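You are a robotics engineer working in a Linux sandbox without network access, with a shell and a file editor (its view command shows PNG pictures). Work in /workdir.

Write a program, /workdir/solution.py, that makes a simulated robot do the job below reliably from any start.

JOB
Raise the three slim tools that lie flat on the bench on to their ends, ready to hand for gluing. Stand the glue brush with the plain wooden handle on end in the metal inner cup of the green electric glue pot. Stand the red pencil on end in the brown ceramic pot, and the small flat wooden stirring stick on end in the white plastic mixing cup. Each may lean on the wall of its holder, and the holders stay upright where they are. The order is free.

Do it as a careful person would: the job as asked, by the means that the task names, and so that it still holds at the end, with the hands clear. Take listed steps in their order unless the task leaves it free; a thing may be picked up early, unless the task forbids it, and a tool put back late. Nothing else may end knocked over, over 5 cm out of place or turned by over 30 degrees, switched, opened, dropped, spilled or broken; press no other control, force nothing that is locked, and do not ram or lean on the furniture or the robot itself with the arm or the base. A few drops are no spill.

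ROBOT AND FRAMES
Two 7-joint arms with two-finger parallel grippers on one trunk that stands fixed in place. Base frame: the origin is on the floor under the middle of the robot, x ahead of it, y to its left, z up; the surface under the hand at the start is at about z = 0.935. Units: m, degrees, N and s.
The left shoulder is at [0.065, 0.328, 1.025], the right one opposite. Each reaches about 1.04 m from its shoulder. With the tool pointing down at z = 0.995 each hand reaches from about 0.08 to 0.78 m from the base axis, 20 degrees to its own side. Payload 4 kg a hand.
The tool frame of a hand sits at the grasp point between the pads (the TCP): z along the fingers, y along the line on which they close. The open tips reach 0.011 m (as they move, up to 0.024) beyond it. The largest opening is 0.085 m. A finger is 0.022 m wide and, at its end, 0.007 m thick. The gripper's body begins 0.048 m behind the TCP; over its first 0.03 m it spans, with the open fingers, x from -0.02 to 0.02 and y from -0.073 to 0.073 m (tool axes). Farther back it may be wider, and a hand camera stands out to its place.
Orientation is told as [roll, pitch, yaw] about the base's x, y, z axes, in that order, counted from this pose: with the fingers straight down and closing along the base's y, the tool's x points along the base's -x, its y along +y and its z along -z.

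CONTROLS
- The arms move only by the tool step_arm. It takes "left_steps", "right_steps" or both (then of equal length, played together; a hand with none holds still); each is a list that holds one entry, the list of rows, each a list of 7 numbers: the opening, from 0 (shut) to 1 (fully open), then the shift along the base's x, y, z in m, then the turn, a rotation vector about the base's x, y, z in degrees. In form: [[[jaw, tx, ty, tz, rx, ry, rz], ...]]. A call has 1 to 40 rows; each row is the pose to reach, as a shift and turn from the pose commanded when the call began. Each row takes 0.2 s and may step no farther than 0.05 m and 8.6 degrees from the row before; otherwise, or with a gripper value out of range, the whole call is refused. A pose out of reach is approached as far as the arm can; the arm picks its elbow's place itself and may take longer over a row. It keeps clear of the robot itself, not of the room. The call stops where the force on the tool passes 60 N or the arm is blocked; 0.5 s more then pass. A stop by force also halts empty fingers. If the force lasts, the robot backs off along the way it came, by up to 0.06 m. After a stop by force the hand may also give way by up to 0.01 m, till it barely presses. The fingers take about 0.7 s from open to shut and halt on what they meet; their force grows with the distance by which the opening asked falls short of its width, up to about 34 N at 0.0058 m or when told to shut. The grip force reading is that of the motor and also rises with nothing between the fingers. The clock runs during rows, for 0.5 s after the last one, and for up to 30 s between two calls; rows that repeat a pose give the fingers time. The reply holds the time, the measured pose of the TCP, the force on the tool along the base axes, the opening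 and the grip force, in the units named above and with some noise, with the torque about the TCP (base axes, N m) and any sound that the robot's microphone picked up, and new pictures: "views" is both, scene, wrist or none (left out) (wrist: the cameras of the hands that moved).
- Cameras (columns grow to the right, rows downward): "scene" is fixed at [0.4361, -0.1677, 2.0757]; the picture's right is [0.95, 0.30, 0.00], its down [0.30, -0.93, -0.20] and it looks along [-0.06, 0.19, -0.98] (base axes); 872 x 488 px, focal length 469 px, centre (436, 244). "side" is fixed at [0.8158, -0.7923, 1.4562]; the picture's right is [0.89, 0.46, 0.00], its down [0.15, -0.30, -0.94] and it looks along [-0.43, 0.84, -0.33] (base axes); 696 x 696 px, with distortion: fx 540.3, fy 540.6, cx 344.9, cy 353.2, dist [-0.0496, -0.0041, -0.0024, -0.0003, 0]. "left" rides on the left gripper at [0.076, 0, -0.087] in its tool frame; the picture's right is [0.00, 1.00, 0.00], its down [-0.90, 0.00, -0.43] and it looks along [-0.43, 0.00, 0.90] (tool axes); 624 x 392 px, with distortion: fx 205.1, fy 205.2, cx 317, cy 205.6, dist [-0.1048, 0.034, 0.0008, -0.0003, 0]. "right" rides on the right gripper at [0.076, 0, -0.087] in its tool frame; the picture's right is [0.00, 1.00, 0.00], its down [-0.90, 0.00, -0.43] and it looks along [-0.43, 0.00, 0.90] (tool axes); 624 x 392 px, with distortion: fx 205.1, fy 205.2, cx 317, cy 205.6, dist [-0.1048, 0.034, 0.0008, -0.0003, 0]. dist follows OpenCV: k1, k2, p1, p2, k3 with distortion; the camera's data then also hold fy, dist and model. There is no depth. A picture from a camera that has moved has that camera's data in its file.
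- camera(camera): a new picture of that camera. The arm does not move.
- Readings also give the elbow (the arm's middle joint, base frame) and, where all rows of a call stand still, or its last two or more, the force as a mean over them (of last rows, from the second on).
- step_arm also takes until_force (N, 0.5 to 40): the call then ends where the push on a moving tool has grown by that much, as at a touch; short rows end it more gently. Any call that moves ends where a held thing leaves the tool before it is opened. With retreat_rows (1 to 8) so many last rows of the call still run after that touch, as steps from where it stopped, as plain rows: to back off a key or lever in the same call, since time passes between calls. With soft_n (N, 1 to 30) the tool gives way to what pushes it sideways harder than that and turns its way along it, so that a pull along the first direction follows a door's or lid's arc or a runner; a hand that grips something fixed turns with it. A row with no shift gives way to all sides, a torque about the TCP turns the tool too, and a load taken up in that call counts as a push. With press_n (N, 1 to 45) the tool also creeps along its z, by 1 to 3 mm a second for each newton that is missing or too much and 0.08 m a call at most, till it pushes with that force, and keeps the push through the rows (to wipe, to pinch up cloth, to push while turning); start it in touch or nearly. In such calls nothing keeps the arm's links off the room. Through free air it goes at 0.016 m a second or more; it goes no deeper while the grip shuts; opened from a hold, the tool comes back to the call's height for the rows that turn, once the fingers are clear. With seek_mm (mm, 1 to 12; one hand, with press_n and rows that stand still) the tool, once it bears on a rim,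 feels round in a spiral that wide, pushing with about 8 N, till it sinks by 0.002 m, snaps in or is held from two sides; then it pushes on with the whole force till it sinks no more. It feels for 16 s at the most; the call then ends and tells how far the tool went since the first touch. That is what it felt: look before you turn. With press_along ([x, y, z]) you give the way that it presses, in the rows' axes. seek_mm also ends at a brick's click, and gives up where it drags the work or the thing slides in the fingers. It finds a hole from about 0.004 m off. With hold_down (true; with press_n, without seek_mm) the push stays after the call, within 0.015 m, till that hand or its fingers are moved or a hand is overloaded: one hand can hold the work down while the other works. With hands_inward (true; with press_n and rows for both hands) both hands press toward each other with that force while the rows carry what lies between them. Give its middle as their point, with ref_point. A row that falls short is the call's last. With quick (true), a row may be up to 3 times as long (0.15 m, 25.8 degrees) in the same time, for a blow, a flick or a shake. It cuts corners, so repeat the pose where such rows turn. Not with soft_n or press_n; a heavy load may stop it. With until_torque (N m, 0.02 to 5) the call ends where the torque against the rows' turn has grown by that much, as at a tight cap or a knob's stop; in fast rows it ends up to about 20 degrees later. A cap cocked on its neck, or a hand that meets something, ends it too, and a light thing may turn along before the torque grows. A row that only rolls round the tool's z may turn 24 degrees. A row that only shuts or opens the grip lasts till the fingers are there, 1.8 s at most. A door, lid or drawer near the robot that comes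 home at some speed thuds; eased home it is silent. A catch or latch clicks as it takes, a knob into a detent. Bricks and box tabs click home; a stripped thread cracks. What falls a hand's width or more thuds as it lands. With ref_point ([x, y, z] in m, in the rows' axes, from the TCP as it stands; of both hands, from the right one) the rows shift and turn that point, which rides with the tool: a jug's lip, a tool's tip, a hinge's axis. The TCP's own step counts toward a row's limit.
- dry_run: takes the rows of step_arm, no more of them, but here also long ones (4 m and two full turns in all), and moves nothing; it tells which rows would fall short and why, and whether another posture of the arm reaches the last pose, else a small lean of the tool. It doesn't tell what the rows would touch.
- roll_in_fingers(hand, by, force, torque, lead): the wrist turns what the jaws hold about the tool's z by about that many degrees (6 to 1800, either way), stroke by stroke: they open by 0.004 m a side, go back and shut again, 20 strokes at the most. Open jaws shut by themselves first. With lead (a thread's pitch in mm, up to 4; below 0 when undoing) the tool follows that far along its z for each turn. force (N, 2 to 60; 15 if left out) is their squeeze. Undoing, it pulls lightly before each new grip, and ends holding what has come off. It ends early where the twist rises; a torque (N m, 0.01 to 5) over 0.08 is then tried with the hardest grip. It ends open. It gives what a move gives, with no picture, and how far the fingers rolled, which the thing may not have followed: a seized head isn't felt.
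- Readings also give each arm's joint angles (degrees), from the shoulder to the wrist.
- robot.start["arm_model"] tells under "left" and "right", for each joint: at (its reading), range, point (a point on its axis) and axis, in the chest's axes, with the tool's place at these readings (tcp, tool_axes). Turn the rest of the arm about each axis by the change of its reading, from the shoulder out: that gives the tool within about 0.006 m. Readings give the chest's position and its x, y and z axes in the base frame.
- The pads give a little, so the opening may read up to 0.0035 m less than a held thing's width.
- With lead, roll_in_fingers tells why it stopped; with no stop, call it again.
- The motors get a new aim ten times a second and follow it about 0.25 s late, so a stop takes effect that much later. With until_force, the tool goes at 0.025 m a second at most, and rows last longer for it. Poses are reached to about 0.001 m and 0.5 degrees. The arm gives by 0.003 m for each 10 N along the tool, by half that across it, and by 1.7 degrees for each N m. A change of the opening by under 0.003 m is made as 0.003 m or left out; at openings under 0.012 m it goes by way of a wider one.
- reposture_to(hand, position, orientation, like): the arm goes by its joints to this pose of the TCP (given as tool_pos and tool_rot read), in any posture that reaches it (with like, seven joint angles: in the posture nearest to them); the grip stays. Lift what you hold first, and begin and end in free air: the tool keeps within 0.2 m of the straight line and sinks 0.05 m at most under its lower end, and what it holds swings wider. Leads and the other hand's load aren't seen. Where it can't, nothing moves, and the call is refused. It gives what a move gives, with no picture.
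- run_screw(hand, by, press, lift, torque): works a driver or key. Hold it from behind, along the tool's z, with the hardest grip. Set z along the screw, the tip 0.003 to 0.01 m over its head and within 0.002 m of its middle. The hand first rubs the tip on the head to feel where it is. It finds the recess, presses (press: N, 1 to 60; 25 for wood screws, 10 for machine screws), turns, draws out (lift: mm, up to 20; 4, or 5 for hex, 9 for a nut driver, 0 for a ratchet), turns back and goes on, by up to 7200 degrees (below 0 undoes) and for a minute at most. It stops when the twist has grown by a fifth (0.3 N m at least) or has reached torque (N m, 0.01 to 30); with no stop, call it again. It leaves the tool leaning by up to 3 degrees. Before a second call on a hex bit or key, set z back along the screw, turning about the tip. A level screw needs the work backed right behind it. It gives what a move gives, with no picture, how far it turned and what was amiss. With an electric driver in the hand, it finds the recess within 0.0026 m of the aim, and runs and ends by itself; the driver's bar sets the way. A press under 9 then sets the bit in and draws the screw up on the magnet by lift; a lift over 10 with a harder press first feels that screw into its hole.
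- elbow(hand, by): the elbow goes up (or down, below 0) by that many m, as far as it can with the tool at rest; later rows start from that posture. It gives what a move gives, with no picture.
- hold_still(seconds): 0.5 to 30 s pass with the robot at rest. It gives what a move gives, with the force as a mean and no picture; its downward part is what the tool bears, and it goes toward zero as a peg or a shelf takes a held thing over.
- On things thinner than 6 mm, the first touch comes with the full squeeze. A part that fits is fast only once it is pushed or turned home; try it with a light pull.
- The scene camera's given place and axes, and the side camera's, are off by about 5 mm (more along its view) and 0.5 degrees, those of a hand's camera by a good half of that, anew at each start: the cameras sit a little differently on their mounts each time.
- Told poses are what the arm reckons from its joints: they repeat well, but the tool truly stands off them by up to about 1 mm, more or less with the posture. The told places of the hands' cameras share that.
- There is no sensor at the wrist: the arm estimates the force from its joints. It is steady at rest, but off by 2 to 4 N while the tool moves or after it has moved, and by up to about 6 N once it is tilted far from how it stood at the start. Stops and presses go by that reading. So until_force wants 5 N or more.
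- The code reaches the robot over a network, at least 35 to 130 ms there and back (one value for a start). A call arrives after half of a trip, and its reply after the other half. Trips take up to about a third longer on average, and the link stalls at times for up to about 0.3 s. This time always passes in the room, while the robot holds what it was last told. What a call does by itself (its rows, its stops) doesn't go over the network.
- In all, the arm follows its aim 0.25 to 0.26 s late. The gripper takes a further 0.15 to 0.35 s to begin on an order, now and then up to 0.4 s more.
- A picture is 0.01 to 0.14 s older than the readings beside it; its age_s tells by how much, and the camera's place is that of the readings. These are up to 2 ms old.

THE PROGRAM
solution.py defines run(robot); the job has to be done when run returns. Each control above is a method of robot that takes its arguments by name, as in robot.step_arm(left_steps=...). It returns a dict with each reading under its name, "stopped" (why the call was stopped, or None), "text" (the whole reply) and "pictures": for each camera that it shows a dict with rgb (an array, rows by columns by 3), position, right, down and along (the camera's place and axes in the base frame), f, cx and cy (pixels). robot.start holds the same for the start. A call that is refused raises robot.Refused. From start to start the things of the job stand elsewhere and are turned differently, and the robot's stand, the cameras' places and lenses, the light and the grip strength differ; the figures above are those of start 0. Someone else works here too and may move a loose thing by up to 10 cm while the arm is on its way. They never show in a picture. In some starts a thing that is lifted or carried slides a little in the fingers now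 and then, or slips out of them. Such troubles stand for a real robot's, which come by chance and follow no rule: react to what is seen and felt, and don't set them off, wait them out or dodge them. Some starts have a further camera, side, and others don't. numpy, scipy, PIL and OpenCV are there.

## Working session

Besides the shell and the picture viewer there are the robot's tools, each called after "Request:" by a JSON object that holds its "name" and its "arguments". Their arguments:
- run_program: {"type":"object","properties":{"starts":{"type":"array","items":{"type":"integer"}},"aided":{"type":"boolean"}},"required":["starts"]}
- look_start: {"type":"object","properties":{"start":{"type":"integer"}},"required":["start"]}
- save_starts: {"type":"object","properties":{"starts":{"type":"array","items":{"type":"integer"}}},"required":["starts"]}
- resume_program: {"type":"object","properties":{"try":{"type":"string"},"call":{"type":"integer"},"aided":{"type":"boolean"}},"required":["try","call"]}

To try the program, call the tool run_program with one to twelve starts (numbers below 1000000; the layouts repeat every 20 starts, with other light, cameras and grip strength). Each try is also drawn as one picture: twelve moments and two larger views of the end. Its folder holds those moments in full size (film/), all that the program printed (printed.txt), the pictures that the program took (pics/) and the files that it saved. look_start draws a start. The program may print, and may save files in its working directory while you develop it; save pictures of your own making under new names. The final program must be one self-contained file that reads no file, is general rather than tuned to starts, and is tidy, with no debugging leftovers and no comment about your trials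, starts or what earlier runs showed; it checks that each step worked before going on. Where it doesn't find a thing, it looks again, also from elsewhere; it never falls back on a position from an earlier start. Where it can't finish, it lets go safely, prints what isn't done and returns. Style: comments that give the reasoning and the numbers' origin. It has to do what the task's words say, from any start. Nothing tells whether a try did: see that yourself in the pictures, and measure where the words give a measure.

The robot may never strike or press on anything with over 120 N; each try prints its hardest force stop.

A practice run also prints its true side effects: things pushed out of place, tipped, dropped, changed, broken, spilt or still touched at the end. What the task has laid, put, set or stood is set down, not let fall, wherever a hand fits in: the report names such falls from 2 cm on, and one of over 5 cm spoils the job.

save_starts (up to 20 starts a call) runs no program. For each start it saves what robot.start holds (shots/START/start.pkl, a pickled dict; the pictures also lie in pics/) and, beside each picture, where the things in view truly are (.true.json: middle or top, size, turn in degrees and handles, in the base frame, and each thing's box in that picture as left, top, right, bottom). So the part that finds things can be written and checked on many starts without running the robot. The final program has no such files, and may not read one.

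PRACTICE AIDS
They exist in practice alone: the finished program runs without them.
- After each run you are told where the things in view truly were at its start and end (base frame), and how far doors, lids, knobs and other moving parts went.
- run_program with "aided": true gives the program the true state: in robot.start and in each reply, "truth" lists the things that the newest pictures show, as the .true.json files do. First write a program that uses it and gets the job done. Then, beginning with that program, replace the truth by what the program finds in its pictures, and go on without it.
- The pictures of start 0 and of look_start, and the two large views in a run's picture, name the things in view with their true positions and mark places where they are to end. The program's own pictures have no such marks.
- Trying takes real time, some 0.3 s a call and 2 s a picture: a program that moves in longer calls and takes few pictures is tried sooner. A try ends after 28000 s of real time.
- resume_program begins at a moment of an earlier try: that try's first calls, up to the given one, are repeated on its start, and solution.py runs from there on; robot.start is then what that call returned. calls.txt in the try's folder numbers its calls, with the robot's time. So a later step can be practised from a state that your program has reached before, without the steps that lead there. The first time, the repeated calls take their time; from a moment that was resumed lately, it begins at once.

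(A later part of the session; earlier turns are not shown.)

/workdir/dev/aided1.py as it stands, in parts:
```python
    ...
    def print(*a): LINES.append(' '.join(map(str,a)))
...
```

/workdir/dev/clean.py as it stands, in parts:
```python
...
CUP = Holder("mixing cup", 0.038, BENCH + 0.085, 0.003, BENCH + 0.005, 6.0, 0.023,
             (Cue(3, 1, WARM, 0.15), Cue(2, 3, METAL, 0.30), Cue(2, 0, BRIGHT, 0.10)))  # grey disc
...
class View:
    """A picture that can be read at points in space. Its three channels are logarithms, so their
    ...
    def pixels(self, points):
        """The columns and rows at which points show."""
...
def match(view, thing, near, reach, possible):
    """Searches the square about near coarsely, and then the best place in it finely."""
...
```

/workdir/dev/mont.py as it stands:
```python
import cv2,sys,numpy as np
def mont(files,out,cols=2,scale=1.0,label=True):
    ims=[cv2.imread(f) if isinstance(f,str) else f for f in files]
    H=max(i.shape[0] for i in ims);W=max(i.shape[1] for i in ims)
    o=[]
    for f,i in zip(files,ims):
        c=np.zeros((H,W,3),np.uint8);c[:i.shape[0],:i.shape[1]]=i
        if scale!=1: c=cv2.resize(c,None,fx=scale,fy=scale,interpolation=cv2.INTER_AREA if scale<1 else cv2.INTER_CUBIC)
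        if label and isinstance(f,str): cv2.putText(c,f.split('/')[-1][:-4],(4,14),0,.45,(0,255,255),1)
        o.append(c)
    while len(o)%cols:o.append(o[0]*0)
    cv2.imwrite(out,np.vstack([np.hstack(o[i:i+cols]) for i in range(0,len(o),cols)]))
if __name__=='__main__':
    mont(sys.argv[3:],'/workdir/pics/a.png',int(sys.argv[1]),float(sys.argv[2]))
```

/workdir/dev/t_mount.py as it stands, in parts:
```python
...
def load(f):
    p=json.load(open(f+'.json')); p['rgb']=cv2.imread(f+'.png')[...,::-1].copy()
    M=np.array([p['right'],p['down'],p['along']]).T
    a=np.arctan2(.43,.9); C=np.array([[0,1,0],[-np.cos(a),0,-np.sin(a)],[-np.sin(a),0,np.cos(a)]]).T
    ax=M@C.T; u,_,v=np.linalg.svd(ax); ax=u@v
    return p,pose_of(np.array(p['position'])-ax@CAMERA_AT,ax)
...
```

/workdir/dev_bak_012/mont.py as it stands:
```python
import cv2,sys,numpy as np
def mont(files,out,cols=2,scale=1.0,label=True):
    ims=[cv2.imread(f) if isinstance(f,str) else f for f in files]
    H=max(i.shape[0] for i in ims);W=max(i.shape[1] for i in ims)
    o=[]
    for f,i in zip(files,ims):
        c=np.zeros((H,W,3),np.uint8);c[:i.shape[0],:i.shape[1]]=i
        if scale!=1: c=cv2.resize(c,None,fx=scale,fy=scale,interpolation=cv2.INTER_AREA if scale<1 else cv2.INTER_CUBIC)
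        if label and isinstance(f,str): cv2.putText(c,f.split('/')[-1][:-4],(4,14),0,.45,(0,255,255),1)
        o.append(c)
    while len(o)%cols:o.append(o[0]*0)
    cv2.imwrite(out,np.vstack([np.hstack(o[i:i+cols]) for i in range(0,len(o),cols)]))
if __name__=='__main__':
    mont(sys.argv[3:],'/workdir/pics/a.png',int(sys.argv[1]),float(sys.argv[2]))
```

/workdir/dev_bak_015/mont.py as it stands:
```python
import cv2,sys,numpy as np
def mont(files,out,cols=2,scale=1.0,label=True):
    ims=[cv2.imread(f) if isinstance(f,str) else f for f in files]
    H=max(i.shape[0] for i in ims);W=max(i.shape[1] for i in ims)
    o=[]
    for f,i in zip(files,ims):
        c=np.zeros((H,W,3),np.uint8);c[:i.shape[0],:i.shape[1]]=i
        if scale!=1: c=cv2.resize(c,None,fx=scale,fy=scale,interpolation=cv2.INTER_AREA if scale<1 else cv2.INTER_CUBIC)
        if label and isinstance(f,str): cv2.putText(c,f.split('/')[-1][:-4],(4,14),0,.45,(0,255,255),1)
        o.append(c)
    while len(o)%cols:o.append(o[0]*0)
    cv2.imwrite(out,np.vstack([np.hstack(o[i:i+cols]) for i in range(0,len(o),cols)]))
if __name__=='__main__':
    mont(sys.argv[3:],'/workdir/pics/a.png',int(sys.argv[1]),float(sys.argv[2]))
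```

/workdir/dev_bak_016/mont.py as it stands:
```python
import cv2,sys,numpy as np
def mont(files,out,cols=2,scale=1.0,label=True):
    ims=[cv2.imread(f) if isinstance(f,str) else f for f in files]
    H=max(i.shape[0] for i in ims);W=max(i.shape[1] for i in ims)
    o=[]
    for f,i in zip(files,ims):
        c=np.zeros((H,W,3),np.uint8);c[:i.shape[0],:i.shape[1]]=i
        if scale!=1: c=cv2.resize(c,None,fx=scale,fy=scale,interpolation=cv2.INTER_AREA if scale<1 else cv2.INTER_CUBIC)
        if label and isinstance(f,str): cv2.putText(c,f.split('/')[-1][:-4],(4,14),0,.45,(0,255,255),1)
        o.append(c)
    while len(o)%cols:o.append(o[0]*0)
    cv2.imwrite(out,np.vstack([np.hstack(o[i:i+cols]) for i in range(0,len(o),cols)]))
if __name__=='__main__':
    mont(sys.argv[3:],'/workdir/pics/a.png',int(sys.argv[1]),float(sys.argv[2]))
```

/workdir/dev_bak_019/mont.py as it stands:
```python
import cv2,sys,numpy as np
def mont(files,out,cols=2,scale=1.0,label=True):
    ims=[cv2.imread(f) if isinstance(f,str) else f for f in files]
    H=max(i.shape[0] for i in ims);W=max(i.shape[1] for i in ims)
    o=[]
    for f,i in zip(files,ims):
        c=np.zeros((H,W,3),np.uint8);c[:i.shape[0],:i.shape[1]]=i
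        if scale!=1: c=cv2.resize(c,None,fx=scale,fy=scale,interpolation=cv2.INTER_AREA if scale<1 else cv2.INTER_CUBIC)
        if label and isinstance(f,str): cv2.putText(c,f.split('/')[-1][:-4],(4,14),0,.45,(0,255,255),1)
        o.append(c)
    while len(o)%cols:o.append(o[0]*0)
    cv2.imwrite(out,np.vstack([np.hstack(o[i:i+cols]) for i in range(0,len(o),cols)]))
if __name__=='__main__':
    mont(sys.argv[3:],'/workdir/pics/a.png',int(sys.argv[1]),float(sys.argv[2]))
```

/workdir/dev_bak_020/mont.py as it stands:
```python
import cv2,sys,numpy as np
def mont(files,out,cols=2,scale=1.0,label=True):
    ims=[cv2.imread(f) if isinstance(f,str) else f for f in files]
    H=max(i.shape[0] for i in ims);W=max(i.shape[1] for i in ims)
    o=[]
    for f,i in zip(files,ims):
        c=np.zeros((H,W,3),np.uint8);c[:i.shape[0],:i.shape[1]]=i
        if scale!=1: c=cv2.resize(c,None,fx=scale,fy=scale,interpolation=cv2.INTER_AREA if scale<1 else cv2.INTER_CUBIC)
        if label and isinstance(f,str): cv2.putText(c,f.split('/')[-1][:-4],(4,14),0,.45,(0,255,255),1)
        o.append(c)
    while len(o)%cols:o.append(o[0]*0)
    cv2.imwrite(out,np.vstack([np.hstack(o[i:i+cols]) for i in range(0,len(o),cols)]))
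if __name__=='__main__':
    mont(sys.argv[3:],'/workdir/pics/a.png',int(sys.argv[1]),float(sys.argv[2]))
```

```bash
cd /workdir && cat > /tmp/cup.py <<'EOF'
import sys,glob,json,cv2,numpy as np
sys.path.insert(0,'dev')
from clean import *
from t_mount import load
np.set_printoptions(precision=3,suppress=True)
for f in sorted(glob.glob('runs/042_start131/pics/*.png')):
    n=int(f.split('/')[-1][:3])
    if not 65<=n<=102: continue
    p,pose=load(f[:-4]); v=View(p)
    s,pl=match(v,CUP,[.39,.13],.1,lambda x:np.ones(x.shape[:-1]))
    print(f[-13:],f'{s:.2f}',pl,'' if 'scene' in f else pose)
EOF
python3 /tmp/cup.py; python3 dev/mont.py 3 0.68 runs/042_start131/pics/{072,076,079,082,084,087}_left.png
```

```text
/065_left.png 0.00 [0.39 0.13] [  0.626   0.075   1.241  38.83  -59.717   0.139]
068_scene.png 0.93 [0.368 0.136] 
/072_left.png 0.26 [0.42  0.039] [   0.251   -0.05     1.059 -101.74    -0.007    0.156]
/076_left.png 0.05 [0.295 0.066] [   0.25    -0.05     0.979 -101.774   -0.013    0.167]
/079_left.png 0.07 [0.308 0.03 ] [   0.25    -0.05     0.959 -101.753   -0.015    0.179]
/082_left.png 0.12 [0.465 0.042] [   0.311   -0.08     1.059 -101.735   -0.056    0.169]
/084_left.png 0.58 [0.358 0.134] [  0.35    0.2     1.203 -81.572 -43.904   0.079]
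085_scene.png 0.81 [0.369 0.136] 
/087_left.png 0.00 [0.39 0.13] [  0.353   0.18    1.188 -81.664 -95.874  -0.045]
088_scene.png 0.73 [0.368 0.136] 
092_scene.png 0.70 [0.369 0.14 ] 
/096_left.png 0.17 [0.314 0.213] [  0.342   0.257   1.068 -81.611 -95.836  -0.138]
/099_left.png 0.37 [0.354 0.139] [  0.304   0.236   1.176 -61.193 -59.759  -0.33 ]
102_scene.png 0.69 [0.369 0.14 ] 
```

View /workdir/pics/a.png

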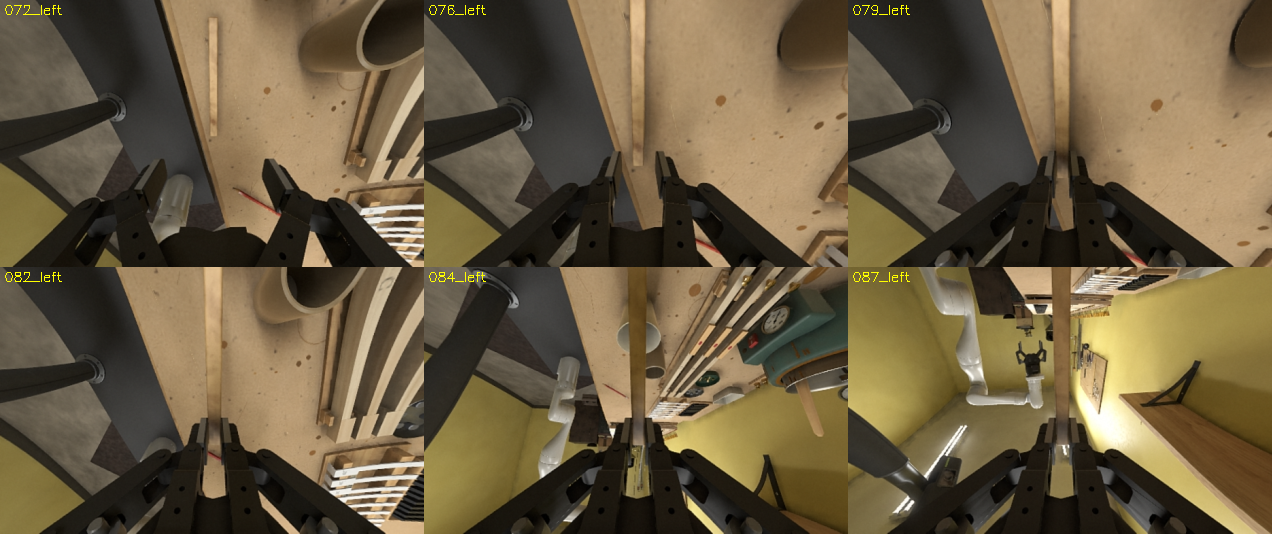

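```bash
cd /workdir && sed -i 's/65<=n<=102/n<=68/' /tmp/cup.py && python3 /tmp/cup.py; python3 dev/mont.py 3 0.68 runs/042_start131/pics/{009,012,016,019,030,032,035,039,042}_left.png
```

```text
/000_left.png 0.86 [0.405 0.132] [ 0.373  0.336  1.128 -0.113  0.154  0.152]
000_right.png 0.31 [0.42  0.033] [ 0.373 -0.336  1.129  0.029  0.064 -0.073]
000_scene.png 0.88 [0.419 0.138] 
/000_side.png 0.44 [0.416 0.121] [  0.022   1.058   1.343 109.13  104.333   0.   ]
004_scene.png 0.94 [0.419 0.139] 
/007_left.png 0.00 [0.39 0.13] [  0.641   0.083   1.241  40.241 -59.764   0.326]
/009_left.png 0.99 [0.41  0.126] [ 0.457  0.205  1.203 59.864 -0.231  0.122]
/012_left.png 0.73 [0.415 0.132] [  0.253   0.231   1.061 179.923  14.905   0.039]
/016_left.png 0.12 [0.385 0.218] [  0.256   0.235   0.981 179.868  14.894   0.096]
/019_left.png 0.06 [0.326 0.15 ] [  0.256   0.237   0.961 178.656  14.798   0.123]
027_scene.png 0.95 [0.368 0.136] 
/030_left.png 0.00 [0.39 0.13] [  0.601   0.153   1.242  -0.969 -59.727   0.052]
/032_left.png 1.00 [0.359 0.124] [ 0.408  0.202  1.203 58.658  0.096  0.212]
/035_left.png 1.00 [0.364 0.129] [  0.274   0.205   1.061 179.399  15.016   0.061]
/039_left.png 0.64 [0.363 0.13 ] [  0.278   0.208   0.981 179.832  14.996   0.151]
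/042_left.png 0.30 [0.364 0.129] [  0.278   0.211   0.962 178.762  15.061   0.241]
/045_left.png 0.99 [0.364 0.129] [  0.307   0.211   1.062 178.824  15.021   0.253]
/048_left.png 0.00 [0.39 0.13] [  0.653   0.127   1.269  19.12  -43.668   0.042]
/050_left.png 0.00 [0.39 0.13] [  0.652   0.127   1.269  19.118 -43.657   0.035]
051_scene.png 0.86 [0.369 0.136] 
/053_left.png 0.00 [0.39 0.13] [  0.668   0.133   1.261  18.85  -77.045   0.216]
054_scene.png 0.68 [0.368 0.136] 
058_scene.png 0.21 [0.431 0.038] 
/063_left.png 0.00 [0.39 0.13] [  0.595   0.108   1.146  18.831 -76.943   0.102]
/065_left.png 0.00 [0.39 0.13] [  0.626   0.075   1.241  38.83  -59.717   0.139]
068_scene.png 0.93 [0.368 0.136] 
```

View /workdir/pics/a.png

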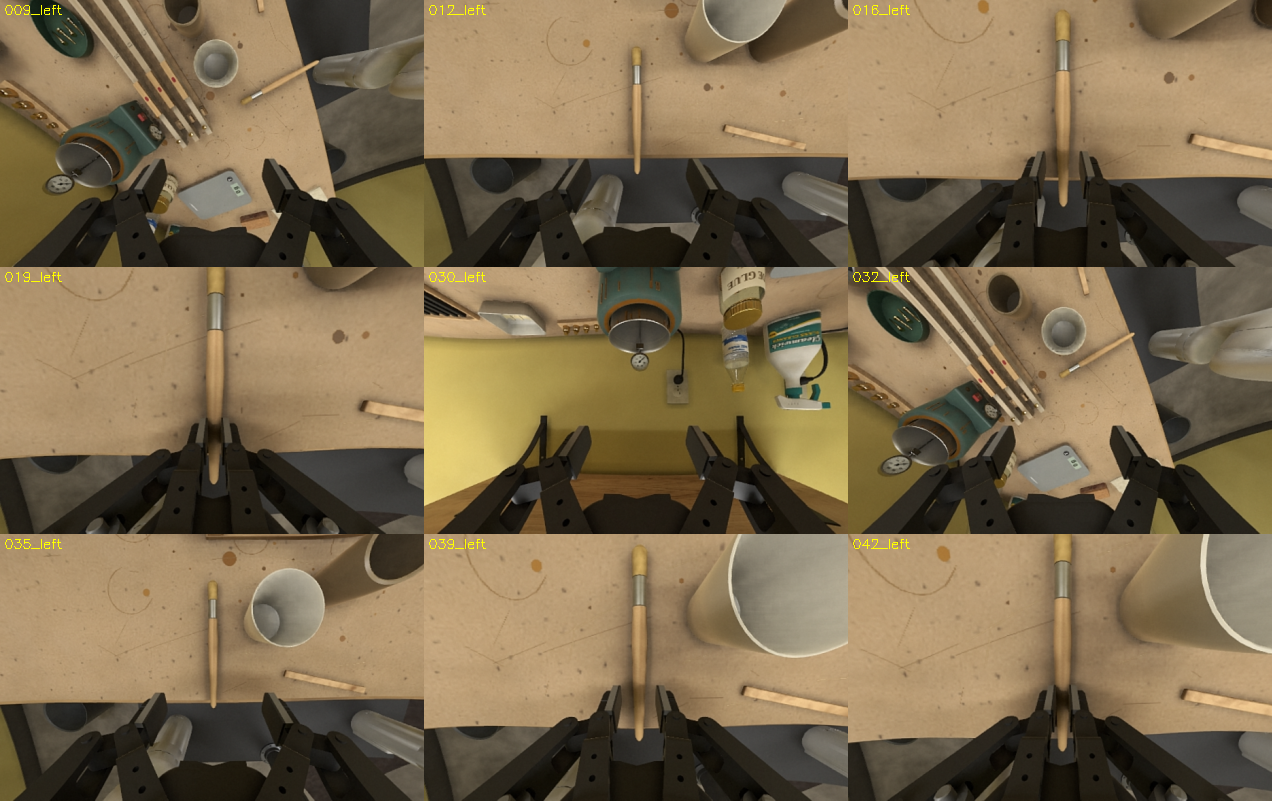

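```bash
cd /workdir && cat > dev/t_glimpse.py <<'EOF'
import glob,re,collections
S={'glue pot':.44,'mixing cup':.55,'brown pot':.72}; C=collections.Counter()
for d in sorted(glob.glob('runs/0*_start*')):
    if int(d[5:8])<18: continue
    try: t=open(d+'/lines.txt').read()
    except Exception: continue
    if not t.startswith('   0.0'): continue
    seq=''
    for l in t.split('\n'):
        m=re.search(r'stand/(in_place/)?glimpse (brown pot|mixing cup|glue pot) (-?\d\.\d\d) \[[^\]]*\] err (\d+)',l)
        if m: seq+='Y' if float(m[3])>S[m[2]] else '-'; h=m[2]
        elif ' stood' in l or '==' in l:
            if seq: C[h,seq]+=1
            seq=''
for k in sorted(C): print(k,C[k])
EOF
python3 dev/t_glimpse.py
```

```text
('brown pot', '---') 1
('brown pot', '--Y') 1
('brown pot', '-YY') 1
('brown pot', 'Y--') 1
('brown pot', 'Y-Y') 4
('brown pot', 'YYY') 39
('glue pot', '---') 1
('glue pot', '--Y') 9
('glue pot', '-YY') 2
('glue pot', 'Y-Y') 3
('glue pot', 'YYY') 32
('glue pot', 'YYYY') 1
('mixing cup', '--Y') 1
('mixing cup', 'Y-Y') 2
('mixing cup', 'YYY') 43
('mixing cup', 'YYYY') 1
```

```bash
cd /workdir && ls runs/042_start133/film; cat > dev/ends.py <<'EOF'
import sys,glob,cv2,json,numpy as np
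sys.path.insert(0,'dev')
from clean import *
ims=[]
for d in sorted(glob.glob(f'runs/{sys.argv[1]}_start*')):
    f=sorted(glob.glob(d+'/pics/*_scene.png'))[-1]; im=cv2.imread(f)
    p=json.load(open(f[:-4]+'.json')); p['rgb']=im[...,::-1].copy()
    u,v=View(p).pixels(np.array([.5,-.03,1.0])); u,v=int(u),int(v)
    im=cv2.resize(im[max(0,v-135):max(0,v-135)+270,u-170:u+170],None,fx=1.15,fy=1.15,interpolation=cv2.INTER_CUBIC)
    cv2.putText(im,d.split('start')[1],(5,20),0,.7,(0,255,255),2); ims.append(im)
while len(ims)%4: ims.append(ims[0]*0)
cv2.imwrite('pics/a.png',np.vstack([np.hstack(ims[i:i+4]) for i in range(0,len(ims),4)]))
EOF
python3 dev/ends.py 042
```

```text
00_0s.png
01_21s.png
02_48s.png
03_63s.png
04_90s.png
05_110s.png
06_128s.png
07_157s.png
08_183s.png
09_217s.png
10_240s.png
11_257s.png
```

View /workdir/pics/a.png

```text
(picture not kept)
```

```bash
cd /workdir && cat > /tmp/poses.py <<'EOF'
import sys,glob,json,cv2,numpy as np
sys.path.insert(0,'dev')
from clean import *
from t_mount import load
np.set_printoptions(precision=3,suppress=True)
for f in sorted(glob.glob(sys.argv[1]+'/pics/*.png')):
    n=int(f.split('/')[-1][:3])
    if n<int(sys.argv[2]): continue
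    print(f.split('/')[-1],'' if 'scene' in f else load(f[:-4])[1])
EOF
python3 /tmp/poses.py runs/042_start133 95; sed -n 78,106p runs/042_start133/calls.txt | tr '\n' ';'
```

```text
095_right.png [  0.4    -0.023   1.187  79.823 -65.82   -0.064]
096_scene.png 
099_scene.png 
103_right.png [  0.387  -0.093   1.103  79.724 -65.966  -0.084]
105_right.png [  0.317  -0.048   1.177  39.655 -60.137   0.047]
109_scene.png 
114_right.png [   0.255   -0.223    1.061 -171.647   15.224   -0.058]
117_right.png [   0.258   -0.225    0.981 -171.32    15.199   -0.04 ]
121_right.png [   0.258   -0.226    0.961 -171.81    15.214   -0.099]
123_right.png [   0.318   -0.256    1.061 -171.835   15.202   -0.087]
125_right.png [  0.409  -0.241   1.204  68.596 -43.731   0.037]
126_scene.png 
128_right.png [  0.419  -0.215   1.173  68.326 -80.818   0.264]
129_scene.png 
131_scene.png 
140_scene.png 
142_right.png [  0.347  -0.26    1.177  43.836 -59.625  -0.025]
144_right.png [  0.463  -0.293   1.177 103.665 -60.118  -0.236]
148_scene.png 
149_scene.png 
78 166.9 s step_arm;79 166.9 s camera;80 168.5 s step_arm;81 170.5 s step_arm;82 172.3 s step_arm;83 172.3 s camera;84 175.2 s step_arm;85 175.2 s camera;86 178.6 s step_arm;87 183.2 s reposture_to;88 183.3 s camera;89 187.1 s step_arm;90 195.6 s reposture_to;91 198.5 s step_arm;92 198.6 s camera;93 200.5 s step_arm;94 204.3 s step_arm;95 204.3 s camera;96 206.7 s step_arm;97 208.9 s step_arm;98 208.9 s camera;99 211.6 s step_arm;100 211.6 s camera;101 217.0 s step_arm;102 217.1 s camera;103 217.2 s camera;104 219.4 s step_arm;105 219.5 s camera;106 219.6 s camera;
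```

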